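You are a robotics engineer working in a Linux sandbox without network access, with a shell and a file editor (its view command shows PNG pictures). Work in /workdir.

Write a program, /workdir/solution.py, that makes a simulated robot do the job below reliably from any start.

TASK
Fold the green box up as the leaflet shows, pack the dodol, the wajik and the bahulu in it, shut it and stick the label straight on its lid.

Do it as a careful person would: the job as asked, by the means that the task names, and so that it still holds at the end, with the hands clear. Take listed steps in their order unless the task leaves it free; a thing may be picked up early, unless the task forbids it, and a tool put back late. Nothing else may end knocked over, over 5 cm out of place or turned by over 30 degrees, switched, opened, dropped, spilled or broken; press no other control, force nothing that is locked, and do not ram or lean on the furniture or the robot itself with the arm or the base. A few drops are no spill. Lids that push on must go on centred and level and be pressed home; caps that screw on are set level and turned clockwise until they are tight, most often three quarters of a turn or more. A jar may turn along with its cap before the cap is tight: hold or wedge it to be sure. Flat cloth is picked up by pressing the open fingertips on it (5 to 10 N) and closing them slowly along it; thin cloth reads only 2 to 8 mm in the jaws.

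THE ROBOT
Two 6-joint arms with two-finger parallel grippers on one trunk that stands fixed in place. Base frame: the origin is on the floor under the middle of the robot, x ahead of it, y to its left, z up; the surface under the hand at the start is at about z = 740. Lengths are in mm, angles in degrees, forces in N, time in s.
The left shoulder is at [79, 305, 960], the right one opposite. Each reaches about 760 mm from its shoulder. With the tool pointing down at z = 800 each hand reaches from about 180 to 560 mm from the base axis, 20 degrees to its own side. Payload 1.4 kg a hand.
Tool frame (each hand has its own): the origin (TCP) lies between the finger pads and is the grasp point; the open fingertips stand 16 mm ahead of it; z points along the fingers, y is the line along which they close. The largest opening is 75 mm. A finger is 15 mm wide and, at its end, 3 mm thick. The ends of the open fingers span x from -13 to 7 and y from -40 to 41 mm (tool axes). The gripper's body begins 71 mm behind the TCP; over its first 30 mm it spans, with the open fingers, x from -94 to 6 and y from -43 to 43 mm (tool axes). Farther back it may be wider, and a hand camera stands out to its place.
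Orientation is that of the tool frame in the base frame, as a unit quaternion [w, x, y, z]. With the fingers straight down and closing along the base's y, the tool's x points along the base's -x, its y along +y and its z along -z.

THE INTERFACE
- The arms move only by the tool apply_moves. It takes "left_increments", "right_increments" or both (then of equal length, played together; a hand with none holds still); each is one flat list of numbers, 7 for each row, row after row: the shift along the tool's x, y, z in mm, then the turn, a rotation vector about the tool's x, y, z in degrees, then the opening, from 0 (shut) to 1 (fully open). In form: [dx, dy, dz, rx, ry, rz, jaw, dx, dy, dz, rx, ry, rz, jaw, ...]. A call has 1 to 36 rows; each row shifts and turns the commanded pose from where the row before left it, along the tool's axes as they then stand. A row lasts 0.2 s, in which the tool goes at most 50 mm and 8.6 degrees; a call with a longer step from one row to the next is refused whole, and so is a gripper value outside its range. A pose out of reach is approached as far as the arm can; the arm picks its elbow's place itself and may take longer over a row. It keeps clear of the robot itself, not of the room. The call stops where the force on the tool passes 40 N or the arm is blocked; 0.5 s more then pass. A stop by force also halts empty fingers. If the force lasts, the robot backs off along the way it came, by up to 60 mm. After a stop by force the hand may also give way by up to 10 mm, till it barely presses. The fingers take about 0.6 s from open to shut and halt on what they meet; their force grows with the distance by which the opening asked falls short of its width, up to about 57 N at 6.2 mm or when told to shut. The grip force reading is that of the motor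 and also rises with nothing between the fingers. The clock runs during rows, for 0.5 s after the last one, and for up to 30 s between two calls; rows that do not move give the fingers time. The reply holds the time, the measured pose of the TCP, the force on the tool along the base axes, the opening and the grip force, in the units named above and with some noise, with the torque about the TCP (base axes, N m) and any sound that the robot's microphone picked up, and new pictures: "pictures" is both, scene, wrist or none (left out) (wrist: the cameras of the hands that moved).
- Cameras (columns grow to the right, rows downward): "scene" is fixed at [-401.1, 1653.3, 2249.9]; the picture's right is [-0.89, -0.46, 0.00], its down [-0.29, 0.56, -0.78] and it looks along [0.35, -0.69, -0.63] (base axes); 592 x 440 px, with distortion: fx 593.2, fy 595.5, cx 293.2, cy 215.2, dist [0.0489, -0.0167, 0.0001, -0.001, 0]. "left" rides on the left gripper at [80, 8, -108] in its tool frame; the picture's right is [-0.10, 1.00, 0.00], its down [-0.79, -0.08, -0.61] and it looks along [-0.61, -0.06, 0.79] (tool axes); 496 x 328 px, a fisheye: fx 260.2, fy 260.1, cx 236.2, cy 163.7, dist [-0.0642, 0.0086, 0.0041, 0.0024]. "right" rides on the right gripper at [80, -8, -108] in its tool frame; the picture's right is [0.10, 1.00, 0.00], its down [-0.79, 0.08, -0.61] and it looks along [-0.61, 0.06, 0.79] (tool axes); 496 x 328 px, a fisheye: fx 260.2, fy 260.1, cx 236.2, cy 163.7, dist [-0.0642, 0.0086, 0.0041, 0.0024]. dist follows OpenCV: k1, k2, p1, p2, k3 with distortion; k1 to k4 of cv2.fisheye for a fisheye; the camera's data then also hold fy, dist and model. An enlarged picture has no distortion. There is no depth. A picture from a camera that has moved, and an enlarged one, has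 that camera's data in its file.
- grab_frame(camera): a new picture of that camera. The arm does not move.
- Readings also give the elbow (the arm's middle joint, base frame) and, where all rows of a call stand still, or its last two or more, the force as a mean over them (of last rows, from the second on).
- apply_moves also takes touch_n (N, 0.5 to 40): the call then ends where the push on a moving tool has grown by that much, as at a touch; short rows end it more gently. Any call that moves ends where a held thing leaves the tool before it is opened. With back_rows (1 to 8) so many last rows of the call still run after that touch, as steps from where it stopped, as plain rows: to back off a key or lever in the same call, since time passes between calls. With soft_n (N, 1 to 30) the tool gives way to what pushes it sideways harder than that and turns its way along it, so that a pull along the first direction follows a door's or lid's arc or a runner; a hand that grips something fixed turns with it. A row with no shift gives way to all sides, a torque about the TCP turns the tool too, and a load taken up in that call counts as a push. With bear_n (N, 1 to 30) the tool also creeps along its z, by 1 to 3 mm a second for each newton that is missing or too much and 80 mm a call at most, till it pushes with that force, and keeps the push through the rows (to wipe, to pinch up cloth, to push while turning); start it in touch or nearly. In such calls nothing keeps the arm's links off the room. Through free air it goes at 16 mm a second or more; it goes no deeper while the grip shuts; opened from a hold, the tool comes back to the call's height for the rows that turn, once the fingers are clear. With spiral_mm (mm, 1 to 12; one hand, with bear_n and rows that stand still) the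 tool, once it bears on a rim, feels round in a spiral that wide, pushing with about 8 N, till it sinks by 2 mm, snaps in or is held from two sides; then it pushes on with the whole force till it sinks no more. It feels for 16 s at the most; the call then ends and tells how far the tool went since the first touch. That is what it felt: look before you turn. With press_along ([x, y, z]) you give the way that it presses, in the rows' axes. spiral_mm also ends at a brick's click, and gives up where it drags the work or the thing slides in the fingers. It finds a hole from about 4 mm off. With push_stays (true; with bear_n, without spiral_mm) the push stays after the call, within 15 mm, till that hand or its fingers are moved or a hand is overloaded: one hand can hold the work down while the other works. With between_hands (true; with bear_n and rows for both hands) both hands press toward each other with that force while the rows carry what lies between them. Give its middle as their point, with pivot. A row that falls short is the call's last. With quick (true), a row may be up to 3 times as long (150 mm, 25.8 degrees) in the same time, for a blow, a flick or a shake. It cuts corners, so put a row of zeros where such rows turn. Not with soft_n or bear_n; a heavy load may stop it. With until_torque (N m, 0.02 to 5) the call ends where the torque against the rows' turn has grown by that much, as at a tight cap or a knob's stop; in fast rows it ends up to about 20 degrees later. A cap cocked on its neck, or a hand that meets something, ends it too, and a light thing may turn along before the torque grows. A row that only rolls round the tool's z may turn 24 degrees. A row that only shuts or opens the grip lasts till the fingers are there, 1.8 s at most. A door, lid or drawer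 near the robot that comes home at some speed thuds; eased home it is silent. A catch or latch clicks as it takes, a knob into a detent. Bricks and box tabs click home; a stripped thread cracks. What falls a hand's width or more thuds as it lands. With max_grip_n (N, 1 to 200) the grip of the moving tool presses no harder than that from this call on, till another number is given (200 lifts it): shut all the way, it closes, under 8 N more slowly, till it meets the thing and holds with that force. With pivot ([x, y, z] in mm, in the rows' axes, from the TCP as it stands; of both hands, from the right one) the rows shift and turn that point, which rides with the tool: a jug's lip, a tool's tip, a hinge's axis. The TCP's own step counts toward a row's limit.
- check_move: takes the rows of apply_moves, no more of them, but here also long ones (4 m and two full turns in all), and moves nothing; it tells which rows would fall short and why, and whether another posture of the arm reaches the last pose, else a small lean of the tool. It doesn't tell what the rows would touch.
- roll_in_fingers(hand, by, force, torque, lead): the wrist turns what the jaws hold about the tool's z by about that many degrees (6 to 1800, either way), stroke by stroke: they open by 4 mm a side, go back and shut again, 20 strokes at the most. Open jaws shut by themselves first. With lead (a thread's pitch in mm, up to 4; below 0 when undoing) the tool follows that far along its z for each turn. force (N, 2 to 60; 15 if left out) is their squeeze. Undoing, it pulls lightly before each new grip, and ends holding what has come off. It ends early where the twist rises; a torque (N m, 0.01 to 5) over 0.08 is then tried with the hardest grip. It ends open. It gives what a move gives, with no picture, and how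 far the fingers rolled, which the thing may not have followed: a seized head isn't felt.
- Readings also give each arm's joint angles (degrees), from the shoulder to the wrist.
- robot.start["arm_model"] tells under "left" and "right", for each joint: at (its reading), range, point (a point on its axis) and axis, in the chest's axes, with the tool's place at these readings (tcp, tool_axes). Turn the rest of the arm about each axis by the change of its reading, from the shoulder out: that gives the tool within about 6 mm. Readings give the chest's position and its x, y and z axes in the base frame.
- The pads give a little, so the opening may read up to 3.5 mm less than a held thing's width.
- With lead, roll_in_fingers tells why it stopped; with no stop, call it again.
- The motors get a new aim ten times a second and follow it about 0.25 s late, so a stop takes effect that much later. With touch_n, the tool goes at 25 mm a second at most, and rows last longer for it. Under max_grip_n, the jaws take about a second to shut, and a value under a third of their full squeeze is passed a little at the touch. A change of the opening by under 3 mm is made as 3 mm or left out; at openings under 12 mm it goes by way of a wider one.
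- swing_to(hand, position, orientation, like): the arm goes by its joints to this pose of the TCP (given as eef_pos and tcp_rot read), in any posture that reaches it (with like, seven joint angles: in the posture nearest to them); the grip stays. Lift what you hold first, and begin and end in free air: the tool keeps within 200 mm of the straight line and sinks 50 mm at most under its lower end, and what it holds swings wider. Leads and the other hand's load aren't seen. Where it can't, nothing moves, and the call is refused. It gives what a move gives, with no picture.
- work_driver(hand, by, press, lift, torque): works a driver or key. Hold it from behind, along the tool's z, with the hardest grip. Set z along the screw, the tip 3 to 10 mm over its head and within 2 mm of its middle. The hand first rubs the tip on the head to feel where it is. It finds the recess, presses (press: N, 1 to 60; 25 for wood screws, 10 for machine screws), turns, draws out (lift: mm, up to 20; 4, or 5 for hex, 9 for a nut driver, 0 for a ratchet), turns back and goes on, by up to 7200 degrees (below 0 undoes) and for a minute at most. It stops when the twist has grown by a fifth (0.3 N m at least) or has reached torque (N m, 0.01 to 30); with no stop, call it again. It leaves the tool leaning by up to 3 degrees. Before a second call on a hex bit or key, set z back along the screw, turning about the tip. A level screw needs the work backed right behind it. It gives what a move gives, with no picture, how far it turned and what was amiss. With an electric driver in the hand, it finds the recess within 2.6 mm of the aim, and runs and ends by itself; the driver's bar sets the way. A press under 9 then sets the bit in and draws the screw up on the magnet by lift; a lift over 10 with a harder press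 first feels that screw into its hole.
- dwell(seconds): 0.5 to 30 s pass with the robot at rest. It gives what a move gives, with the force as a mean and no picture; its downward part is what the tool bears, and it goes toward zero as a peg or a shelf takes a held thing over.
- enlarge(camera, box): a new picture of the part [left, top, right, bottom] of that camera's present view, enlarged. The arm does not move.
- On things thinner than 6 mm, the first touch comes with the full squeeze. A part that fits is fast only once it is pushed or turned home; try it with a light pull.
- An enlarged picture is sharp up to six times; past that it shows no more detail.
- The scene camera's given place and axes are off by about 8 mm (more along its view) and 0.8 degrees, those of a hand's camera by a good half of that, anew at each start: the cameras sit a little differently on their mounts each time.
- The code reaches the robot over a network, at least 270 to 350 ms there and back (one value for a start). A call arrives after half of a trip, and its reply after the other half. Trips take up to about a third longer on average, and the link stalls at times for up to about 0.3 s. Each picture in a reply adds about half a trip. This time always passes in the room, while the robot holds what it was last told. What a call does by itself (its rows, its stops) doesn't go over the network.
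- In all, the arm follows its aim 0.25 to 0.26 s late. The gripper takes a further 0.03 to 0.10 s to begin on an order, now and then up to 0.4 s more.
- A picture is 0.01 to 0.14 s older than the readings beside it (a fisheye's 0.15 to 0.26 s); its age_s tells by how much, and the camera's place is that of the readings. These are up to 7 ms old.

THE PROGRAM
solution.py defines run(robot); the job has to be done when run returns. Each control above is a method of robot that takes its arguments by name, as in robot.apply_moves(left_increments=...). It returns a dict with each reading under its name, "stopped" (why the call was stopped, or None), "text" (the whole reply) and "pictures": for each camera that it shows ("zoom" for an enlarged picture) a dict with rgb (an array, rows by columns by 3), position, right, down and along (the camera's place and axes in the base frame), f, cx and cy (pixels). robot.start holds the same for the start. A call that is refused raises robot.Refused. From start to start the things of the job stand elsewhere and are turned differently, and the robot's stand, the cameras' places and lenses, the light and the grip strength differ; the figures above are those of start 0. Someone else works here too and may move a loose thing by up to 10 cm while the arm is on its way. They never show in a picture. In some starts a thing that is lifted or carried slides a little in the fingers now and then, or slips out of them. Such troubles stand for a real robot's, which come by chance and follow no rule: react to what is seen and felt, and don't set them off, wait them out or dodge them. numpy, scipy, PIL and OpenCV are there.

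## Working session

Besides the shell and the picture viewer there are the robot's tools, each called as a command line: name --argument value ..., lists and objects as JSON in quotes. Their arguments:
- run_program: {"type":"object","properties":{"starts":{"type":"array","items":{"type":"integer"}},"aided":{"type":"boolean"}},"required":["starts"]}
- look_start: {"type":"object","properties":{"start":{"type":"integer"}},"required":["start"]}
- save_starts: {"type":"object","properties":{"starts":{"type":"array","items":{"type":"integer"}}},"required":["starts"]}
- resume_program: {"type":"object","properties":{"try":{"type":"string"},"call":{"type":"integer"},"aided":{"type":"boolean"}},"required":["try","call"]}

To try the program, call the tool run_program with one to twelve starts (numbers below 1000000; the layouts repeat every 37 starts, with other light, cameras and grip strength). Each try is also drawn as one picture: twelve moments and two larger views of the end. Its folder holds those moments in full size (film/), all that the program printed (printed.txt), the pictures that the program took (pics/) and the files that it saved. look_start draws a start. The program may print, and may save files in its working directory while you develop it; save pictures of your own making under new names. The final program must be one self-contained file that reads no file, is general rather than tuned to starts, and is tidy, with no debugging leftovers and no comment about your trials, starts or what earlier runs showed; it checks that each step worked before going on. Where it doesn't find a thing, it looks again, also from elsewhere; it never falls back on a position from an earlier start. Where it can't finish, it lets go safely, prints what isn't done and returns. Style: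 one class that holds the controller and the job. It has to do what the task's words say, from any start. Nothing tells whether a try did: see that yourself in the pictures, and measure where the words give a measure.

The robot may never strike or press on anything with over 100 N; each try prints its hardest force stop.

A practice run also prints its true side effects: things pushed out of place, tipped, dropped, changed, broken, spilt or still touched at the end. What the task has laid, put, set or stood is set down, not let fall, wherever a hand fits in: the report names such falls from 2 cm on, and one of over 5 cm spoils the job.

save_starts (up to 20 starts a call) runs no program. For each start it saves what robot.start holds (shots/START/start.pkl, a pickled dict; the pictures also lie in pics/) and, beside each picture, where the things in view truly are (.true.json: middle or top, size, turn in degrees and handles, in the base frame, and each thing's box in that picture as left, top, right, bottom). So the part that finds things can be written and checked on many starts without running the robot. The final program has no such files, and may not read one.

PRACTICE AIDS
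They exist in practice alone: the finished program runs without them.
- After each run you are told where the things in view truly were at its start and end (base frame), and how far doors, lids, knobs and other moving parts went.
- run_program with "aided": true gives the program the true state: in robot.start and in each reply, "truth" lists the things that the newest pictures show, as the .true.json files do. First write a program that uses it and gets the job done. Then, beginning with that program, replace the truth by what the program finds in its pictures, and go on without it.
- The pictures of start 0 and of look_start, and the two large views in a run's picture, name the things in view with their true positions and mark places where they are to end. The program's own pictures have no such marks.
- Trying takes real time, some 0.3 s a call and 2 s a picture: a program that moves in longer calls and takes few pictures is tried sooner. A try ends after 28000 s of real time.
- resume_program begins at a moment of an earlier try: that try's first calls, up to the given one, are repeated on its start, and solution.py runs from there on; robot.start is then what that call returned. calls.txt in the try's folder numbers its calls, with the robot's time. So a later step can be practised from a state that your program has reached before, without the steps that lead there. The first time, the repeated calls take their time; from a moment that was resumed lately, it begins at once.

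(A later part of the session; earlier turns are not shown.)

```bash
cd /workdir; mkdir -p ex; cat > ex/dev.py <<'EOF'

import os, pickle, re, time, traceback
np.set_printoptions(precision=1, suppress=True, linewidth=220)
START = int(re.findall(r'start(\d+)', os.getcwd() + 'start0')[0])
OUT = open('out.txt', 'w', buffering=1)
def say(*a): print(*a, file=OUT)
class Spy:
    def __init__(s, robot):
        s.r, s.start, s.n, s.truth, s.Refused = robot, robot.start, 0, {}, robot.Refused
        s.note(robot.start)
    def note(s, r):
        s.fresh = {t['name']: t for t in r.get('truth', [])}; s.truth.update(s.fresh)
        for k, v in r.items():
            if ('sound' in k or 'heard' in k or 'micro' in k): say('   SOUND', k, v)
        if r.get('stopped'): say('   STOPPED', r['stopped'])
        return r
    def __getattr__(s, k):
        f = getattr(s.r, k)
        def g(**kw): s.n += 1; return s.note(f(**kw))
        return g
class Dev(Packer):
    def __init__(s, robot):
        s.views = []; super().__init__(Spy(robot))
    def now(s, n): return s.robot.truth.get('green box ' + {'front': 'front wall', 'back': 'back wall', 'tuck': 'lid tuck'}.get(n, n.replace('inner', 'inner wall').replace('outer', 'outer wall').replace('top', 'wall top').replace('wing', 'lid wing')), {}).get('now', 0.0)
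    def cheat(s):
        for n in list(s.panels)[1:]: s.angles[n] = s.now(n)
    def state(s, tag, *hs):
        o = f"[{s.robot.n}] {tag} t={s.reply['t']}"
        B = s.box
        for h in hs:
            M = s.where(h); o += f" | {h[0]} tip{carry(inv(B), M[:3, 3])} err{(M[:3, 3] - s.arms[h].goal[:3, 3]) @ B[:3, :3]} F{s.reply[h + '_wrist_force'] @ B[:3, :3]} w{s.width(h)}"
        tr = s.robot.fresh.values()
        say(o, *[f"B{t['centre'][0]:.0f},{t['centre'][1]:.0f},{t['centre'][2]:.0f},{t['yaw']:.0f},{t['tilt']}" for t in tr if t['name'] == 'green box'],
            *[''.join(w[0] for w in t['name'].split()[2:]) + '=%.1f' % t['now'] for t in sorted(tr, key=lambda t: t['name']) if 'now' in t and abs(t['now']) > .5])
    def look(s, h, free=None, view=None):
        view = view or s.shoot(h); t = time.time(); n = len(s.box_places)
        f = super().look(h, free, view)
        s.views.append(dict(h=h, n=s.robot.n, reply={k: v for k, v in s.reply.items() if k not in ('pictures', 'text')}, camera=view.camera, q=view.q, load=view.load, truth=dict(s.robot.truth), fit=f and dict(eye=f.eye, normal=f.normal, pull=f.pull), place=len(s.box_places) - 1))
        say(f"  look {h} [{s.robot.n}]", 'NONE' if f is None else f"hits {f.hits} {f.share:.2f} misfit {s.looks[-1].misfit:.0f} place {s.box_places[-1]} {'NEW' * (len(s.box_places) > n)} " + ' '.join(f'{k}={v:.1f}({s.now(k):.1f})' for k, v in f.angles.items()), f'{time.time() - t:.1f}s')
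        return f
    def dump(s):
        pickle.dump(dict(views=s.views, start={k: v for k, v in s.robot.start.items()}, learnt={h: s.arms[h].learnt for h in HANDS}), open('log.pkl', 'wb'))
def run(robot):
    p = Dev(robot)
    try: experiment(p)
    except Exception: say(traceback.format_exc())
    p.dump()
EOF
cat > ex/x1.py <<'EOF'

LEVER = {'front': (63.2, (-70, -45, 45, 70)), 'tuck': (58.2, (-50, 0, 50))}
for h_ in HANDS:
    s_ = SIDE[h_]
    LEVER.update({h_ + ' inner': (64, (0,)), h_ + ' front ear': (52, (-82 * s_,)), h_ + ' back ear': (52, (82 * s_,)), h_ + ' wing': (56.5, (181 * s_,))})
def best(p, options, solids=()):
    out = None
    for o in options:
        q, spare = p.motor_angles(o.hand, p.box @ np.array(o.poses))
        if spare.min() < 1: continue
        o.score = min(p.room(o.hand, q, o.jaw, None, solids).min(), spare.min() * 3, 15) - o.cost
        if out is None or o.score > out.score: out = o
    if out is None or out.score + out.cost < 0: raise Snag('no option')
    return out
def lever_options(p, name, top, back):
    P = p.panels[name]; L, spots = LEVER[name]
    for h in HANDS:
        for s in spots:
            for flip in (1, -1):
                for lean in (0, 12, -12, 24, -24):
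                    A = P.hinge + P.axis * s - P.way * back + Z * HALF_CARD
                    x = P.axis * flip; along = -Z * cos(lean) + x * sin(lean); sg = np.sign(np.cross(-Z, x) @ P.way); cx = -6.5 * np.sign(lean)
                    f = lambda a, w, up=0, A=A, x=x, along=along, sg=sg, cx=cx: shift(0, 0, up) @ swing(A, P.axis, a) @ hand_pose(A, along, x, (cx, -sg * w / 2, 0))
                    yield SimpleNamespace(hand=h, f=f, sg=sg, cx=cx, L=L + back, jaw=OPEN, cost=abs(lean) / 4, poses=[f(-3, 75, 55), f(-3, 75), f(top / 2, L), f(top, L)], info=(s, flip, lean))
def lever(p, name, press, grip, top=46, back=4, quick=False):
    o = best(p, lever_options(p, name, top, back)); h = o.hand
    p.park(OTHER[h]); p.travel(h, p.box @ o.poses[0], OPEN); p.look(h); B = p.box; f = lambda *a: B @ o.f(*a)
    p.move({h: f(-3, 75, 10)}, 20); p.settle(h); p.state(f'lever {name} {h} {o.info} press {press} grip {grip}', h)
    p.move({h: to(f(-3, 75), force=-Z * press, at=(o.cx, -o.sg * 18, 0), rows=3)})
    p.move({h: to(f(-3, o.L), jaw=0, rows=5)}, max_grip_n=grip); p.state('shut', h)
    p.move({h: [to(f(top, o.L), at=(o.cx, -o.sg * o.L / 2, 0))]}); p.state('up', h)
    p.move({h: [to(f(top, 75), jaw=OPEN, rows=3), f(top / 2, 75), to(force=(0, 0, 0)), f(10, 75, 60)]}, max_grip_n=200); p.state('rel', h)
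    p.touched = True; p.cheat(); p.look(h, {name: 10})
    return p.angles[name]
def pinch_options(p, name, spots, top, grab, moves=()):
    P = p.panels[name]
    for h in HANDS:
        for s in spots:
            for flip in (1, -1):
                for lean in (0, 15, -15, 30, -30):
                    x = P.axis * flip; along = -P.way * cos(lean) + x * sin(lean)
                    G = hand_pose(P.hinge + P.axis * s + P.way * 32, along, x)
                    f = lambda a, off=0, up=0, G=G: swing(P.hinge, P.axis, a) @ shift(-Z * off + P.way * up) @ G
                    yield SimpleNamespace(hand=h, f=f, jaw=OPEN, cost=abs(lean) / 6, poses=[f(grab, 8, 50), f(grab, 8), f(90), f(top)], info=(s, flip, lean))
def pinch(p, name, spots, top, grip=20):
    grab = min(p.angles[name] + 36, 90)
    o = best(p, pinch_options(p, name, spots, top, grab)); h = o.hand
    p.park(OTHER[h]); p.travel(h, p.box @ o.poses[0], OPEN); p.look(h, {name: 5}); B = p.box
    p.move({h: B @ o.f(grab, 8)}, 15); p.state(f'pinch {name} {h} {o.info}', h)
    p.move({h: to(B @ o.f(grab), jaw=0, rows=5)}, max_grip_n=grip); p.state('shut', h)
    o.a = grab
    return o
def fold_to(p, o, a, B=None):
    B = p.box if B is None else B
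    p.move({o.hand: [to(B @ o.f(k), force=-Z * 2) for k in np.linspace(o.a, a, int(abs(a - o.a) / 7) + 2)[1:]]}); o.a = a; p.state(f'fold {a}', o.hand)
def let_go(p, o, B=None):
    B = p.box if B is None else B
    p.move({o.hand: [to(jaw=OPEN, rows=3, force=(0, 0, 0)), B @ o.f(o.a, 0, 60)]}, max_grip_n=200); p.state('free', o.hand); p.touched = True; p.cheat()
def experiment(p):
    k = START // 37
    views = {h: p.prepare(h, p.robot.start['pictures'][h]) for h in HANDS}
    for h in HANDS: say(p.fit_mount(views[h])); p.look(h, view=views[h])
    for h in HANDS: p.park(OTHER[h]); p.calibrate(h, 9); say(p.arms[h].learnt)
    press, grip, back = [(15, 8, 4), (25, 13, 4), (30, 18, 4), (25, 8, 4), (25, 13, 9), (20, 13, 2)][k % 6]
    for _ in range(2):
        if lever(p, 'left inner', press, grip, back=back) > 10: break
    o = pinch(p, 'left inner', (0,), 120); fold_to(p, o, 90)
    B = planar(p.box[0, 3] + 55, 10, -90); p.move({o.hand: B @ o.f(90)}, 12); p.state('moved', o.hand)
    p.box_places.append(np.array([B[0, 3], B[1, 3], -90])); p.adjust()
    fold_to(p, o, 120); fold_to(p, o, 65); let_go(p, o); p.look(o.hand, {'left inner': 10, 'left top': 10})
    for _ in range(2):
        if lever(p, 'front', press, grip, top=42, back=back) > 10: break
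    else: lever(p, 'front', 25, 13, top=42)
    for top in (165, 155, 148, 142, 135):
        try: o = pinch(p, 'front', (-65, -35, 35, 65), top); break
        except Snag as e: say(top, e)
    for hold in [(0, 0, 30), (10, 30), (30, 60), (60,), (0, 120), (5, 5, 5, 5)][k % 6]:
        fold_to(p, o, top)
        for _ in range(-(-hold // 30)): p.wait(min(hold, 30))
        p.state(f'held {hold}', o.hand); fold_to(p, o, 88)
        p.move({o.hand: to(jaw=OPEN, rows=4)}, max_grip_n=200); p.state('open', o.hand); p.wait(3); p.state('3s', o.hand)
        p.move({o.hand: to(jaw=0, rows=4)}, max_grip_n=20)
    let_go(p, o); p.wait(20); p.state('20s'); p.look(o.hand, {'front': 10})
    for name in ('right inner', 'right back ear', 'left back ear', 'right wing'):
        try: lever(p, name, press, grip, back=back)
        except Snag as e: say(name, e)
EOF
cat > mk.sh <<'EOF'
#!/bin/bash
# mk.sh [experiment]: builds solution.py
cd /workdir
if [ -z "$1" ]; then cat src/*.py > solution.py; else cat src/[0-8]*.py ex/dev.py ex/$1.py > solution.py; fi
python3 -m pyflakes solution.py 2>/dev/null; python3 -c "import ast;ast.parse(open('solution.py').read())"
EOF
chmod +x mk.sh; ./mk.sh x1
python3 - <<'EOF'
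import json,glob
names=set()
for f in glob.glob('/workdir/shots/*/pics/*.true.json'):
    for t in json.load(open(f))['things']: names.add(t['name'])
print(sorted(names))
EOF
```

```text
['bahulu', 'dodol', 'green box', 'green box back wall', 'green box front wall', 'green box inside', 'green box left back ear', 'green box left front ear', 'green box left inner wall', 'green box left lid wing', 'green box left outer wall', 'green box left wall top', 'green box lid', 'green box right back ear', 'green box right front ear', 'green box right inner wall', 'green box right lid wing', 'green box right outer wall', 'green box right wall top', 'green box tuck flap', 'label', 'label feeder', 'wajik']
```

```bash
cd /workdir; mkdir -p sim; cat > sim/sim.py <<'EOF'
"""My own rough stand-in for the robot, for catching logic errors. Units inside MuJoCo: m."""
import glob, json, pickle, os, sys, time
import mujoco as mj
for f in sorted(glob.glob('/workdir/src/[0-2]*.py')): exec(compile(open(f).read() if 'head' in f else '', f, 'exec'))
exec(''.join(open(f).read() for f in sorted(glob.glob('/workdir/src/[0-2]*.py'))[1:]))
from scipy.spatial import ConvexHull
exec(open('/workdir/sim/par.py').read())
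def S(v): return ' '.join('%.6g' % x for x in np.ravel(v))
def PQ(M): q = Rotation.from_matrix(M[:3, :3]).as_quat(); return f'pos="{S(M[:3, 3] / 1e3)}" quat="{S(q[[3, 0, 1, 2]])}"'
def cube(lo, hi): return np.array([(x, y, z) for x in (lo[0], hi[0]) for y in (lo[1], hi[1]) for z in (lo[2], hi[2])], float)
def prism(o, z0, z1): return np.array([(*p, z) for p in o for z in (z0, z1)], float)
TN = lambda n: 'green box ' + {'front': 'front wall', 'back': 'back wall', 'tuck': 'tuck flap'}.get(n, n.replace('inner', 'inner wall').replace('outer', 'outer wall').replace('top', 'wall top').replace('wing', 'lid wing'))
class Refused(Exception): pass
class Robot:
    Refused = Refused
    def __init__(s, start):
        n = start % 37; s.rng = R = np.random.default_rng(start)
        s.st0 = st = pickle.load(open(f'/workdir/shots/{n}/start.pkl', 'rb')); s.P = P = Packer(SimpleNamespace(start=st))
        T = {t['name']: t for f in glob.glob(f'/workdir/shots/{n}/pics/*.true.json') for t in json.load(open(f))['things']}
        s.meshes, s.polys, s.warned = [], [], {}
        def geom(body, name, V, rgb, mu=.5, mass=None, ct=(1, 1), extra=''):
            V = np.array(V, float); H = ConvexHull(V); k = len(s.meshes); s.meshes.append(f'<mesh name="m{k}" vertex="{S(V[H.vertices] / 1e3)}"/>')
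            if rgb is not None:
                for eq in np.unique(H.equations.round(4), axis=0):
                    F = V[abs(V @ eq[:3] + eq[3]) < .06]; c = F.mean(0); u = unit(F[0] - c); F = F[np.argsort(np.arctan2((F - c) @ np.cross(eq[:3], u), (F - c) @ u))]
                    s.polys.append((body, F, eq[:3], np.array(rgb, float)))
            lo, hi = V.min(0), V.max(0); isbox = abs(H.volume - np.prod(hi - lo)) < 1e-3 * H.volume
            shape = f'type="box" pos="{S((lo + hi) / 2e3)}" size="{S((hi - lo) / 2e3)}"' if isbox else f'type="mesh" mesh="m{k}"'
            return f'<geom name="{name}#{k}" {shape} friction="{mu} .005 .0001" mass="{mass if mass is not None else H.volume * 1e-9 * CARD_DENSITY}" contype="{ct[0]}" conaffinity="{ct[1]}" {extra}/>'
        X_ = '<geom name="table#" type="plane" pos="0 0 .74" size="2 2 .1" friction=".55 .005 .0001" contype="1" conaffinity="7"/>'
        s.polys.append(('world', cube((120, -900, 740), (1000, 900, 740))[[0, 2, 6, 4]], Z, np.array((165, 165, 170.))))
        X_ += geom('world', 'plate', cube(PLATE[0], PLATE[1]), (45, 45, 50), ct=(1, 7))
        lab = T.get('label', dict(centre=[400, -380, 815], yaw=-90)); s.label0 = L = planar(*lab['centre'][:2], lab['yaw'], 815)
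        s.feeder = F = L @ shift(FEEDER_OFF)
        for V, rgb in FEEDER: X_ += geom('world', 'feeder', carry(F, V), rgb, ct=(1, 7))
        s.leaflet = LF = planar(*LEAFLETS.get(n, (720, 0, 0)))
        for V, rgb in LEAFLET: X_ += geom('world', 'leaflet', carry(LF, V), rgb, ct=(1, 7))
        s.err, act, eq = {}, '', ''
        for h in HANDS:
            a = P.arms[h]; s.err[h] = e = R.normal(0, 1, 24) * np.r_[[2.2] * 6, .5, .5, .5, 10, 10, 3, .3, .3, .3, 3, 2.5, 5, [0] * 6] + ARM_MEAN
            X_ += f'<body {PQ(P.base(a, e))}>'
            for i in range(6):
                X_ += f'<body name="{h}{i}" gravcomp="1"><inertial pos="{S(a.points[min(i + 1, 5)] / 1e3)}" mass="{(.3, .6, .6, .3, .2, .5)[i]}" diaginertia=".002 .002 .002"/><joint name="{h}{i}" pos="{S(a.points[i] / 1e3)}" axis="{S(a.axes[i])}" damping="{(6, 6, 5, .7, .7, .6)[i]}" armature="{(.03, .03, .03, .005, .005, .005)[i]}" frictionloss="{DEAD_BAND[i] * STIFFNESS[i] * R.uniform(.8, 1.25)}" solimpfriction=".99 .999 .001"/>'
                act += f'<position name="{h}{i}" joint="{h}{i}" kp="{np.degrees(STIFFNESS[i]) * R.uniform(.92, 1.08)}"/>'
            X_ += f'<body name="{h}" {PQ(a.tool)} gravcomp="1">'; D = (38, 38, 42); c = (2, 1 + 4)
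            X_ += geom(h, h + ' palm', cube((-94, -43, -108), (6, 43, -86)), D, mass=.1, ct=c) + geom(h, h + ' motor', prism([(-44 + 28.5 * cos(k), 28.5 * sin(k)) for k in range(0, 360, 45)], -211, -108), D, mass=.1, ct=c)
            X_ += geom(h, h + ' camera', cube((74, 8 * SIDE[h] - 11, -147), (97, 8 * SIDE[h] + 11, -125)), None, mass=.02, ct=c) + geom(h, h + ' stalk', cube((-20, -4, -146), (80, 4, -138)), None, mass=.02, ct=c)
            for sg in (1, -1):
                b = f'{h}f{sg}'; m = np.array((1, sg, 1))
                X_ += f'<body name="{b}" gravcomp="1"><joint name="{b}" type="slide" axis="0 {sg} 0" range="-.001 .0375" damping="60" armature=".5"/>'
                lv = lambda z, x, t: [(u, v, z) for u in (x, 6.3) for v in (.3, t)]
                X_ += geom(b, h + ' finger', np.array(lv(0, -7, 2.7) + lv(-28, -28, 7)) * m, D, MU_FINGER, .02, c, 'priority="1"') + geom(b, h + ' finger', np.array(lv(-28, -28, 7) + lv(-74, -62, 24.5)) * m, D, MU_FINGER, .02, c, 'priority="1"')
                X_ += geom(b, h + ' pad', np.array([(u, v, z) for z, x in ((-.5, -6.5), (-PAD, -6.5 - .7 * PAD)) for u in (x, 6) for v in (0, 1)]) * m, None, MU_PAD, .005, c, 'priority="2" condim="4"') + '</body>'
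            X_ += '</body>' * 8; eq += f'<joint joint1="{h}f1" joint2="{h}f-1" solref=".004 1" solimp=".99 .999 .001"/>'
            act += f'<position name="{h}jaw" joint="{h}f1" kp="36000" forcerange="-114 114"/>'
        G = (38, 98, 62)
        def panel(name):
            p = P.panels[name]; o = p.outline; x = f'<body name="{name}">' if p.parent else f'<body name="floor" {PQ(planar(*T["green box"]["centre"][:2], T["green box"]["yaw"]))}><freejoint/>'
            if p.parent:
                x += f'<joint name="{name}" pos="{S(p.hinge / 1e3)}" axis="{S(p.axis)}" range="{LIMITS[0]} {LIMITS[1]}" damping=".002" armature="2e-5" stiffness=".1" solreflimit=".004 1"/>'
            if name == 'front': parts = [cube((-97, -117.3, 0), (-11, -54.1, 3)), cube((11, -117.3, 0), (97, -54.1, 3)), cube((-11, -107, 0), (11, -54.1, 3))]
            elif name == 'floor': parts = [cube((-98.3, -54.1, 0), (98.3, 54.1, 3))]
            elif 'inner' in name: parts = [prism(np.clip(o, -INNER_END, INNER_END), 0, 3)]
            else: parts = [prism(o, 0, 3)]
            x += ''.join(geom(name, name, V, G, MU_CARD, ct=(4, 7)) for V in parts)
            if name == 'floor':
                for sx in (1, -1):
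                    for sy in (1, -1): s.polys.append((name, np.c_[np.array(SLOT[:4]) * (sx, sy), [3.05] * 4], Z, np.array((110, 112, 115.))))
            if 'inner' in name:
                for sy in (1, -1): s.polys += [(name, np.array([(x_ * p.way[0], y * sy, z) for x_, y in ((INNER_END, 18.5), (232, 18.5), (232, 38.5), (INNER_END, 38.5))]), Z * np.sign(z - 1), np.array(G, float)) for z in (0, 3)]
            return x + ''.join(panel(k) for k, v in P.panels.items() if v.parent == name) + '</body>'
        X_ += panel('floor')
        for i, (k, rgb, m) in enumerate((('dodol', (70, 42, 28), .08), ('wajik', (205, 165, 60), .07), ('bahulu', (150, 35, 45), .02))):
            t = T.get(k, dict(centre=[300 + 110 * i, 480], yaw=40 * i))
            X_ += f'<body name="{k}" {PQ(planar(*t["centre"][:2], t["yaw"], 749.1))}><freejoint/>' + geom(k, k, cube((-23, -42.5, -9), (23, 42.5, 9)), rgb, .6, m, (4, 7)) + '</body>'
            s.polys.append((k, cube((-17, -19, 9.1), (17, 19, 9.1))[[0, 2, 6, 4]], Z, np.array((215, 212, 200.))))
        X_ += f'<body name="label" {PQ(L)}><freejoint/><inertial pos="0 0 0" mass=".002" diaginertia="1e-5 1e-5 1e-5"/>' + geom('label', 'label', cube((-30, -40, 0.1), (30, 40, .7)), (225, 220, 205), .8, .002, (4, 3)) + '</body>'
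        eq += '<weld name="feed" body1="label" solref=".02 1"/><weld name="stick" body1="lid" body2="label" active="false"/>'
        for h in HANDS: eq += f'<connect name="{h} tab" body1="{h} inner" body2="floor" anchor="0 0 0" active="false" solref=".005 1"/>'
        s.m = m = mj.MjModel.from_xml_string(f'<mujoco><compiler angle="degree" autolimits="true"/><option timestep=".002" integrator="implicitfast" cone="elliptic" impratio="{IMPRATIO}"><flag multiccd="enable"/></option><default><geom solref=".005 1" solimp=".95 .99 .001"/></default><asset>{"".join(s.meshes)}</asset><worldbody>{X_}</worldbody><equality>{eq}</equality><actuator>{act}</actuator></mujoco>')
        s.d = d = mj.MjData(m); s.ja = {h: np.array([m.joint(f'{h}{i}').qposadr[0] for i in range(6)]) for h in HANDS}
        s.cn = list(P.panels)[1:]; s.cj = np.array([m.joint(k).id for k in s.cn]); s.ca = m.jnt_qposadr[s.cj]
        s.clen = np.array([norm(P.panels[k].outline[0] - P.panels[k].outline[-1]) for k in s.cn]) * R.uniform(.85, 1.2); s.rest = np.zeros(len(s.cn)); s.peak = np.zeros(len(s.cn))
        s.cmd, s.aim, s.jaw, s.grip, s.jawnow, s.hist, s.sounds, s.frames = {}, {}, dict.fromkeys(HANDS, 1.), dict.fromkeys(HANDS, 57.), dict.fromkeys(HANDS, 1.), [], [], []
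        for h in HANDS:
            s.cmd[h] = P.read_pose(h) @ shift(0, 0, -TIP); s.aim[h] = q = P.joints(h); d.qpos[s.ja[h]] = np.radians(q - P.arms[h].at + s.offset(h, q))
            for sg in (1, -1): d.joint(f'{h}f{sg}').qpos = .0375
        s.rays = {}; s.gname = [m.geom(i).name.split('#')[0] for i in range(m.ngeom)]; s.pinch = {}; s.cpu = time.process_time(); s.calls = 0; s.hooks = []
        s.idle(.5); s.start = dict(s.reply(HANDS), arm_model=st['arm_model']); s.start['pictures']['scene'] = st['pictures']['scene']
    def __getstate__(s): return {k: v for k, v in s.__dict__.items() if k not in ('P', 'rays', 'frames')}
    def __setstate__(s, v): s.__dict__.update(v); s.P = Packer(SimpleNamespace(start=s.st0)); s.rays = {}; s.frames = []; s.cpu = time.process_time()
    def offset(s, h, q): return s.err[h][:6] + s.err[h][18:] * s.P.torques(s.P.arms[h], q)
    def q(s, h): q = np.degrees(s.d.qpos[s.ja[h]]) + s.P.arms[h].at; return q - s.offset(h, q - s.err[h][:6])
    def B(s, name): b = s.d.body(name); return pose(b.xmat.reshape(3, 3), b.xpos * 1e3)
    def warn(s, k, v=0):
        if v >= s.warned.get(k, -1) * 1.5 + .5 or k not in s.warned: s.warned[k] = v; print(f'   SIM t={s.d.time:.1f} call {s.calls}: {k} {v:.1f}', file=s.log if hasattr(s, 'log') else sys.stdout)
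    def force(s, h):
        F = np.zeros(3); f = np.zeros(6)
        for i, c in enumerate(s.d.contact):
            a, b = (s.gname[g] for g in c.geom); pa, pb = (x.split()[0] == h and x.split()[-1] in ('finger', 'pad', 'palm', 'motor', 'camera', 'stalk') for x in (a, b))
            if pa == pb: continue
            mj.mj_contactForce(s.m, s.d, i, f); F += c.frame.reshape(3, 3).T @ f[:3] * (1 if pb else -1); own, oth = (b, a) if pb else (a, b)
            if f[0] > .2 and (own.split()[-1] not in ('finger', 'pad') or oth in ('plate', 'feeder', 'leaflet')): s.warn(f'{own} touches {oth}', f[0])
        return F
    def tick(s):
        m, d = s.m, s.d; s.hist = (s.hist + [dict(s.aim)])[-9:]
        for h in HANDS:
            q = s.hist[0][h]; i = m.actuator(h + '0').id; d.ctrl[i:i + 6] = np.radians(q - s.P.arms[h].at + s.offset(h, q))
            s.jawnow[h] += np.clip(s.jaw[h] - s.jawnow[h], -1, 1).clip(*np.array((-1, 1)) * .02 / (.6 if s.grip[h] > 50 else 1)); w = d.joint(h + 'f1').qpos[0]
            d.ctrl[i + 6] = max(s.jawnow[h] * .0375 - (.0032 if s.jawnow[h] < .005 else 0), w - 2 * s.grip[h] / 36000 - .0001); s.jawnow[h] = max(s.jawnow[h], w / .0375 - .1) if w > .0035 else s.jawnow[h]
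        crease(s, np.degrees(d.qpos[s.ca]), .02); extras(s)
        mj.mj_step(m, d, 10)
    def idle(s, t):
        for _ in range(int(t / .02 + .5)): s.tick()
    def lag(s): t = time.process_time() - s.cpu; s.calls += 1; s.idle(.16 + min(t, 2)); [f(s) for f in s.hooks]
    def apply_moves(s, left_increments=None, right_increments=None, max_grip_n=None, pictures=None, touch_n=None, quick=False):
        rows = {h: np.reshape(r, (-1, 7)) for h, r in zip(HANDS, (left_increments, right_increments)) if r is not None}; s.lag(); stopped = None; more = {}
        for h, r in rows.items():
            if len(r) > 36 or norm(r[:, :3]).max() > 50 * (1 + 2 * quick) or norm(r[:, 3:6]).max() > 8.6 * (1 + 2 * quick) or r[:, 6].min() < 0 or r[:, 6].max() > 1: raise Refused('bad rows')
            if max_grip_n: s.grip[h] = min(max_grip_n, 57)
        F0 = {h: s.force(h) for h in rows}
        for i in range(len(r)):
            a0, a1 = dict(s.aim), {}
            for h, r in rows.items():
                s.cmd[h] = s.cmd[h] @ motion(r[i, [3, 4, 5, 0, 1, 2]]); a1[h], spare = s.P.solve(s.P.arms[h], s.cmd[h] @ shift(0, 0, TIP)); s.jaw[h] = r[i, 6]
                if spare < -3: s.warn(h + ' out of reach', -spare)
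            for h in rows:
                c, rad = s.P.balls(h, a1[h], s.jaw[h] * 75); o = OTHER[h]; c2, r2 = s.P.balls(o, a1.get(o, s.aim[o]), s.jaw[o] * 75)
                g = (box_distance(c, *PLATE) - rad).min(), (norm(c[:, None] - c2) - rad[:, None] - r2).min()
                if g[0] < 20: s.warn(h + ' near plate', 20 - g[0])
                if g[1] < 22: s.warn('arms near', 22 - g[1])
            n = 10 if not touch_n else max(10, int(max(norm(r[i, :3]) for r in rows.values()) * 2))
            for k in range(n):
                for h in rows: s.aim[h] = a0[h] + (a1[h] - a0[h]) * (k + 1) / n
                s.tick()
            F = {h: s.force(h) for h in rows}
            if any(norm(F[h]) > 40 or (touch_n and norm(F[h] - F0[h]) > touch_n) for h in rows):
                stopped = 'force'
                for h in rows: s.aim[h] = s.q(h); s.cmd[h] = s.P.chain(s.P.arms[h], s.aim[h])[0] @ shift(0, 0, -TIP)
                break
        s.idle(.66); return s.reply(list(rows) if pictures in ('wrist', 'both') else (), stopped)
    def dwell(s, seconds): s.lag(); s.idle(seconds); return s.reply(())
    def grab_frame(s, camera): s.lag(); r = s.reply([camera]); s.idle(.3); s.cpu = time.process_time(); return r
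    def reply(s, cams, stopped=None):
        r = {'stopped': stopped, 't': round(s.d.time, 1), 'chest position': [0, 0, 960.], 'pictures': {}, 'text': ''}
        for h in HANDS:
            M = s.P.chain(s.P.arms[h], s.q(h))[0]; q = Rotation.from_matrix(M[:3, :3]).as_quat(); w = s.d.joint(h + 'f1').qpos[0] * 2e3
            r.update({h + '_eef_pos': carry(M, (0, 0, -TIP)).round(1).tolist(), h + '_tcp_rot': q[[3, 0, 1, 2]].round(3).tolist(), h + '_wrist_force': (s.force(h) + s.rng.normal(0, 1, 3)).round(1).tolist(), h + '_grip_width': round(max(w, 0), 1), h + '_gripper_force': abs(s.d.actuator(h + 'jaw').force[0]) / 2})
            if h in cams:
                c = dict(s.st0['pictures'][h]); E = M @ s.P.arms[h].mount; c.update(position=E[:3, 3], right=E[:3, 0], down=E[:3, 1], along=E[:3, 2])
                c['rgb'] = s.render(s.B(h) @ s.P.arms[h].mount @ motion(s.err[h][12:18]), c, h); r['pictures'][h] = c
        if s.sounds: r['sound'] = ', '.join(s.sounds); s.sounds = []
        r['truth'] = [dict(name=TN(k), now=v) for k, v in zip(s.cn, np.degrees(s.d.qpos[s.ca]))]
        for k in ('floor', 'dodol', 'wajik', 'bahulu', 'label'):
            M = s.B(k); r['truth'].append(dict(name='green box' if k == 'floor' else k, centre=(M[:3, 3] + Z * 1.5 * (k == 'floor')).tolist(), yaw=heading(M), tilt=round(np.degrees(np.arccos(min(1, M[2, 2]))))))
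        if getattr(s, 'film', False): s.frames.append((s.calls, s.d.qpos.copy()))
        s.cpu = time.process_time(); return r
    def render(s, E, cam, key, size=(496, 328), over=2):
        w, h = size[0] * over, size[1] * over
        if key not in s.rays:
            uv = (np.stack(np.meshgrid(np.arange(w), np.arange(h)), -1) + .5) / over - .5; p = (uv - (cam['cx'], cam['cy'])) / (cam['f'], cam.get('fy', cam['f'])); r = norm(p) + 1e-9
            if cam.get('model') == 'fisheye':
                t = np.linspace(0, 1.6, 400); k = cam['dist']; t = np.interp(r, t * (1 + t**2 * (k[0] + t**2 * (k[1] + t**2 * (k[2] + t**2 * k[3])))), t)
            else: t = np.arctan(r)
            s.rays[key] = np.dstack([p * (np.sin(t) / r)[..., None], np.cos(t)]).astype(np.float32)
        rays = s.rays[key]; img = np.full((h, w, 3), 90, np.uint8); zb = np.full((h, w), 1e9, np.float32); Ei = inv(E); Ms = {}
        for body, F, n, rgb in s.polys:
            if body not in Ms: Ms[body] = s.B(body)
            M = Ei @ Ms[body]; V = F @ M[:3, :3].T + M[:3, 3]; nc = M[:3, :3] @ n; dd = nc @ V[0]
            if dd >= 0 or V[:, 2].max() < 5: continue
            V2 = np.roll(V, -1, 0); x0, y0, x1, y1 = 0, 0, w, h
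            if V[:, 2].min() > 5:
                px = (project(cam, V + (V2 - V) * np.linspace(0, 1, 7)[:, None, None]).reshape(-1, 2) + .5) * over
                (x0, y0), (x1, y1) = np.clip(px.min(0) - 4, 0, (w, h)).astype(int), np.clip(px.max(0) + 5, 0, (w, h)).astype(int)
                if x1 <= x0 or y1 <= y0: continue
            N = np.cross(V, V2); N *= np.sign(N @ V.mean(0))[:, None]; D = rays[y0:y1, x0:x1] @ np.c_[nc, N.T].astype(np.float32)
            t = np.float32(dd) / np.minimum(D[..., 0], -1e-6); ok = t < zb[y0:y1, x0:x1]
            for k in range(1, D.shape[2]): ok &= D[..., k] >= 0
            nw = Ms[body][:3, :3] @ n; zb[y0:y1, x0:x1][ok] = t[ok]; img[y0:y1, x0:x1][ok] = np.clip(rgb * (.62 + .3 * max(0, nw @ unit((.3, .2, .9))) + .12 * abs(nw @ unit((-.6, .7, .2)))), 0, 255)
        img = cv2.resize(img, size, interpolation=cv2.INTER_AREA).astype(np.float32)
        return np.clip(cv2.GaussianBlur(img, (0, 0), .6) + s.rng.normal(0, 2, img.shape), 0, 255).astype(np.uint8)
    def snap(s, frm=(-120, 420, 330), size=(420, 320), f=480):
        c = s.B('floor')[:3, 3] + (0, 0, 60); al = unit(-np.array(frm, float)); rt = unit(np.cross(al, Z))
        return s.render(pose(np.c_[rt, np.cross(al, rt), al], c + frm), dict(f=f, cx=size[0] / 2, cy=size[1] / 2), ('s', size, f), size, 1)
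EOF
cat > sim/par.py <<'EOF'
CARD_DENSITY, MU_CARD, MU_FINGER, MU_PAD, PAD, IMPRATIO, LIMITS, INNER_END = 190, .5, .55, 1.0, 30, 10, (-20, 140), 227.5
FEEDER_OFF = (-42.5, 0, -75)
FEEDER = [(cube((-60, -59, 0), (55, 59, 74.9)), (50, 52, 58))]
LEAFLETS = {}
LEAFLET = [(carry(swing(np.zeros(3), Y, 25.), cube((0, -150, 0), (4, 150, 220))), (200, 200, 195))]
def crease(s, a, dt):
    s.peak = np.maximum(s.peak, a); my = .085 / 111 * s.clen
    s.rest = np.minimum(np.maximum(s.rest, .6 * (a - 15)), a + 14)
    s.rest += np.maximum(.68 * (a - 12) - s.rest, 0) * dt / 15
    s.m.qpos_spring[s.ca] = np.radians(s.rest); s.m.jnt_stiffness[s.cj] = my / np.radians(np.maximum(s.peak - .6 * (s.peak - 15), 15) * .9)
def extras(s): pass
EOF
cat > sim/go.py <<'EOF'
"""go.py start [file]: runs a program on my stand-in, in sim/out/run_startN"""
import sys, os, time
os.environ['OPENBLAS_NUM_THREADS'] = '1'; sys.path.insert(0, '/workdir/sim'); import sim, pickle
n = int(sys.argv[1]); src = open(sys.argv[2] if len(sys.argv) > 2 else '/workdir/solution.py').read()
d = f'/workdir/sim/out/run_start{n}'; os.makedirs(d, exist_ok=True); os.chdir(d); open('prog.py', 'w').write(src); sys.path.insert(0, d)
t = time.time(); import prog; r = sim.Robot(n); r.film = True
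if hasattr(prog, 'OUT'): r.log = prog.OUT
try: prog.run(r)
finally: pickle.dump(r.frames, open('frames.pkl', 'wb')); print(n, 'robot', round(r.d.time), 's; real', round(time.time() - t), 's; calls', r.calls)
EOF
cat > sim/film.py <<'EOF'
"""film.py start calls [fx,fy,fz] [f]"""
import sys, pickle; sys.path.insert(0, '/workdir/sim'); from sim import *
n = int(sys.argv[1]); r = Robot(n); F = dict(pickle.load(open(f'/workdir/sim/out/run_start{n}/frames.pkl', 'rb'))); ims = []
frm = eval(sys.argv[3]) if len(sys.argv) > 3 else (330, 330, 300)
for c in eval(sys.argv[2]):
    r.d.qpos[:] = F[c]; mj.mj_forward(r.m, r.d); im = r.snap(frm, f=float(sys.argv[4]) if len(sys.argv) > 4 else 480).copy(); cv2.putText(im, str(c), (4, 16), 0, .55, (255, 255, 0), 1); ims.append(im)
while len(ims) % 3: ims.append(ims[0] * 0)
cv2.imwrite('/workdir/v/f.png', np.vstack([np.hstack(ims[i:i + 3]) for i in range(0, len(ims), 3)])[..., ::-1])
EOF
sed -i "s/'tuck': 'lid tuck'/'tuck': 'tuck flap'/" ex/dev.py; ./mk.sh x1; timeout 550 python3 sim/go.py 46; cut -c1-220 sim/out/run_start46/out.txt
```

```text
Traceback (most recent call last):
  File "/workdir/sim/go.py", line 3, in <module>
    os.environ['OPENBLAS_NUM_THREADS'] = '1'; sys.path.insert(0, '/workdir/sim'); import sim, pickle
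                                                                                  ^^^^^^^^^^^^^^^^^^
  File "/workdir/sim/sim.py", line 7, in <module>
    exec(open('/workdir/sim/par.py').read())
    ~~~~^^^^^^^^^^^^^^^^^^^^^^^^^^^^^^^^^^^^
  File "<string>", line 3, in <module>
NameError: name 'cube' is not defined
cut: sim/out/run_start46/out.txt: No such file or directory
```

```bash
cd /workdir; python3 - <<'EOF'
s=open('sim/sim.py').read()
l="exec(open('/workdir/sim/par.py').read())\n"
s=s.replace(l,'').replace("class Refused(Exception)",l+"class Refused(Exception)")
s=s.replace("""for f in sorted(glob.glob('/workdir/src/[0-2]*.py')): exec(compile(open(f).read() if 'head' in f else '', f, 'exec'))
exec(''.join(open(f).read() for f in sorted(glob.glob('/workdir/src/[0-2]*.py'))[1:]))""","exec(''.join(open(f).read() for f in sorted(glob.glob('/workdir/src/[0-2]*.py'))))")
open('sim/sim.py','w').write(s)
EOF
timeout 550 python3 sim/go.py 46; cut -c1-220 sim/out/run_start46/out.txt
```

```text
46 robot 146 s; real 25 s; calls 67
False
  look left [0] hits 383 0.95 misfit 1 place [316.6  14.6 -83. ] NEW  0.3s
False
  look right [0] hits 328 0.87 misfit 1 place [323.4  12.4 -83.5]   0.1s
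  look left [3] hits 312 0.89 misfit 0 place [321.1  17.8 -84.7]   0.1s
  look left [5] hits 312 0.87 misfit 0 place [320.7  18.8 -85.1]   0.1s
  look left [7] hits 202 0.97 misfit 0 place [320.3  19.4 -85.1]   0.1s
  look left [9] hits 221 0.93 misfit 0 place [321.2  19.  -85.1]   0.1s
  look left [11] hits 207 0.92 misfit 1 place [320.3  19.6 -85.1]   0.1s
  look left [13] hits 260 0.91 misfit 0 place [320.2  19.6 -85.1]   0.1s
  look left [15] hits 277 0.84 misfit 1 place [320.2  19.6 -85.1]   0.1s
  look left [17] hits 249 0.90 misfit 1 place [320.4  19.5 -85.1]   0.1s
  look left [19] hits 325 0.94 misfit 1 place [320.7  19.2 -85.1]   0.1s
[-1.8  2.3 -0.7  1.7 -2.6 -3.4  0.2 -0.1  0.2 10.9 -6.1 -0.1 -0.2 -0.1 -0.2  4.8  0.2 -4.7  0.   0.  -0.5  1.1  0.7 -0.1]
  look right [22] hits 313 0.82 misfit 0 place [315.2  15.6 -86.1]   0.1s
  look right [24] hits 219 0.96 misfit 0 place [313.3  14.  -86.5]   0.1s
  look right [26] hits 331 0.94 misfit 1 place [313.6  14.7 -86.5]   0.1s
  look right [28] hits 300 0.93 misfit 0 place [313.4  14.5 -86.5]   0.1s
  look right [30] hits 152 0.90 misfit 0 place [313.5  14.3 -86.4]   0.1s
  look right [32] hits 297 0.90 misfit 1 place [313.6  14.3 -86.4]   0.1s
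  look right [34] hits 320 0.90 misfit 1 place [313.8  14.4 -86.4]   0.1s
  look right [36] hits 245 0.82 misfit 0 place [313.8  14.4 -86.4]   0.1s
  look right [38] hits 307 0.89 misfit 1 place [313.5  14.3 -86.5]   0.1s
[  3.6  -2.5   1.7   0.4   1.8   2.3  -0.3   0.4   0.4 -10.1   5.3   1.3   0.5  -0.4  -0.2  -2.1  -1.4  -8.6   0.    0.   -0.5   1.    0.8  -0. ]
  look left [41] hits 224 0.85 misfit 0 place [313.5  14.3 -86.5]   0.1s
[43] lever left inner left (0, -1, 12) press 25 grip 13 t=105.0 | l tip[-202.1   -6.9   11.7] err[-0.4 -0.6 -0.7] F[ 0.6  0.5 -0.7] w75.0 B311,24,741,-86,0
[45] shut t=108.2 | l tip[-206.5  -14.6    6.1] err[-8.3 -8.2  3.6] F[-4.9  1.6 30.6] w51.9 B309,27,742,-86,0 liw=2.8 lwt=-2.6
[46] up t=110.4 | l tip[-182.9   -7.1   17.5] err[  3.8  -0.8 -10.9] F[ 0.7  0.4 23.6] w0 B310,26,742,-86,0 liw=6.3 llw=-0.9 low=-0.9 lwt=-5.2
[47] rel t=113.4 | l tip[-201.5   -7.    71.9] err[-0.7 -0.6  1. ] F[ 0.4 -0.3 -0.3] w75.0 B309,25,741,-86,0 liw=15.2
  look left [48] hits 170 0.90 misfit 0 place [312.4  15.5 -86.6] NEW left inner=15.2(15.2) 0.1s
  look left [50] hits 325 0.86 misfit 0 place [312.3  15.5 -86.6]  left inner=17.0(15.2) 0.1s
[51] pinch left inner left (0, -1, 15) t=118.4 | l tip[-196.3   -1.2   28.2] err[-1.9 -1.2  6.7] F[-5.   0.3  7.8] w74.9 B309,25,741,-86,0 liw=15.2
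[52] shut t=120.2 | l tip[-179.6   -0.3   34.4] err[ 8.5 -0.3  7.9] F[ 1.8 -0.   2.3] w2.1 B316,11,741,-84,0 liw=38.0 lwt=10.6
[53] fold 90 t=122.4 | l tip[-155.6   -1.2   43.3] err[12.5 -1.2  9.8] F[2.6 0.2 8.2] w1.9 B314,11,742,-85,0 liw=81.4 lwt=5.8
[54] moved t=124.4 | l tip[-164.8   43.7   44.8] err[ -5.8 -20.8  11.3] F[-0.2 -4.5  4.2] w2.2 B342,25,743,-90,1 bw=1.3 liw=81.8 lwt=8.8
[55] fold 120 t=126.3 | l tip[-155.4  -10.1   37.9] err[ -3.3 -10.1   8.7] F[ 1.1 -2.5  2.7] w2.2 B352,27,742,-91,0 liw=110.9 lwt=10.2
[56] fold 65 t=128.7 | l tip[-183.1   -9.    37.2] err[-1.5 -9.   6.7] F[ 1.2 -1.   4.8] w2.3 B360,20,742,-88,0 liw=65.2 lwt=-0.5
[57] free t=130.5 | l tip[-208.3    2.3   87.2] err[-1.3  2.3  2.4] F[0.3 1.2 0.2] w75.0 B360,19,741,-88,0 liw=59.7
  look left [58] hits 330 0.95 misfit 1 place [362.9   9.9 -88.6] NEW left inner=59.7(59.7) left top=0.0(-0.1) 0.1s
  look left [60] hits 239 0.95 misfit 1 place [362.6   9.3 -88.5]   0.1s
[62] lever front left (70, 1, 0) press 25 grip 13 t=137.8 | l tip[-71.  -87.3  10.3] err[-1.   0.2 -0.8] F[ 0.1  1.4 -0.8] w75.0 B360,19,741,-88,0 liw=59.7
[64] shut t=141.1 | l tip[-83.6 -93.1  -0.4] err[-13.6  -9.4  -1.7] F[-2.5 -3.5 27. ] w62.2 B360,19,741,-88,0 liw=59.7
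[65] up t=143.1 | l tip[-77.6 -91.9  38.3] err[ -7.6 -16.8  12.8] F[-0.1 -0.5 25.3] w58.6 B361,19,741,-88,0 fw=44.0 liw=59.7
[66] rel t=145.9 | l tip[-68.8 -87.1  70.6] err[ 1.2 -0.1  1. ] F[ 0.8  1.2 -1.3] w75.0 B361,19,741,-88,0 fw=17.3 liw=59.7
  look left [67] hits 202 0.97 misfit 0 place [363.1   8.5 -88.4] NEW front=16.7(17.3) 0.1s
165 no option
155 no option
148 no option
142 no option
135 no option
Traceback (most recent call last):
  File "/workdir/sim/out/run_start46/prog.py", line 929, in run
    try: experiment(p)
         ~~~~~~~~~~^^^
  File "/workdir/sim/out/run_start46/prog.py", line 1009, in experiment
    fold_to(p, o, top)
    ~~~~~~~^^^^^^^^^^^
  File "/workdir/sim/out/run_start46/prog.py", line 986, in fold_to
    p.move({o.hand: [to(B @ o.f(k), force=-Z * 2) for k in np.linspace(o.a, a, int(abs(a - o.a) / 7) + 2)[1:]]}); o.a = a; p.state(f'fold {a}', o.hand)
    ~~~~~~^^^^^^^^^^^^^^^^^^^^^^^^^^^^^^^^^^^^^^^^^^^^^^^^^^^^^^^^^^^^^^^^^^^^^^^^^^^^^^^^^^^^^^^^^^^^^^^^^^^^^^
  File "/workdir/sim/out/run_start46/prog.py", line 365, in move
    raise Snag(f"the {h} hand can't reach there")
prog.Snag: the left hand can't reach there
```

```bash
cd /workdir; cat > /tmp/t3.py <<'EOF'
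import sys,pickle,json,time,glob; sys.path.insert(0,'/workdir')
exec(''.join(open(f).read() for f in sorted(glob.glob('/workdir/src/[0-2]*.py'))))
exec(open('/workdir/ex/x1.py').read())
np.set_printoptions(precision=0,suppress=True,linewidth=200)
st=pickle.load(open('/workdir/shots/9/start.pkl','rb')); p=Packer(SimpleNamespace(start=st))
p.box_places=[np.array([363,9,-88.])]
for o in pinch_options(p,'front',(-65,65),145,53):
    q,spare=p.motor_angles(o.hand,p.box@np.array(o.poses))
    if spare[:3].min()>0: print(o.hand,o.info,spare,p.room(o.hand,q,75),q[-1])
EOF
python3 /tmp/t3.py
```

```text
left (-65, 1, 0) [  51.   52.   31. -182.] [-16. -13.  70.  37.] [ 43.  94.  16. 119.  55. -60.]
left (-65, 1, -15) [  45.   45.   54. -114.] [-25. -14.  69.  33.] [ 39.  93.  16. 111.  44. -58.]
left (-65, 1, -30) [ 28.  29.  53. -37.] [-26. -14.  68.  26.] [ 35.  93.  16. 101.  34. -52.]
left (65, 1, 0) [ 29.  29.  48. -46.] [-21. -15.  64.  32.] [ 32.  95.  16. 122.  63. -69.]
left (65, 1, 15) [ 47.  48.  32. -80.] [-17. -14.  65.  21.] [ 37.  96.  16. 126.  73. -68.]
left (65, 1, -15) [ 13.  12.  41. -24.] [-29. -16.  63.  29.] [ 27.  88.  29. 112.  52. -69.]
left (65, 1, 30) [  24.   32.   14. -106.] [-16.  -6.  56.   8.] [ 42.  99.  15. 129.  82. -66.]
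right (-65, -1, 0) [ 29.  29.  47. -72.] [-20. -14.  67.  33.] [ 35.  95.  16. 123.  64. -70.]
right (-65, -1, 15) [  47.   48.   31. -105.] [-15. -15.  67.  22.] [ 40.  96.  15. 126.  74. -69.]
right (-65, -1, -15) [ 13.  13.  45. -32.] [-29. -12.  67.  30.] [ 29.  95.  16. 119.  53. -71.]
right (-65, -1, 30) [  26.   34.   12. -129.] [-19. -10.  56.  10.] [ 44.  98.  15. 129.  84. -67.]
right (65, -1, 0) [  52.   53.   29. -207.] [-23. -19.  64.  38.] [ 45.  94.  16. 119.  56. -62.]
right (65, -1, -15) [  45.   46.   52. -141.] [-33. -18.  64.  34.] [ 41.  93.  16. 113.  45. -59.]
right (65, -1, -30) [ 28.  30.  57. -65.] [-30. -15.  64.  27.] [ 38.  93.  16. 103.  35. -54.]
```

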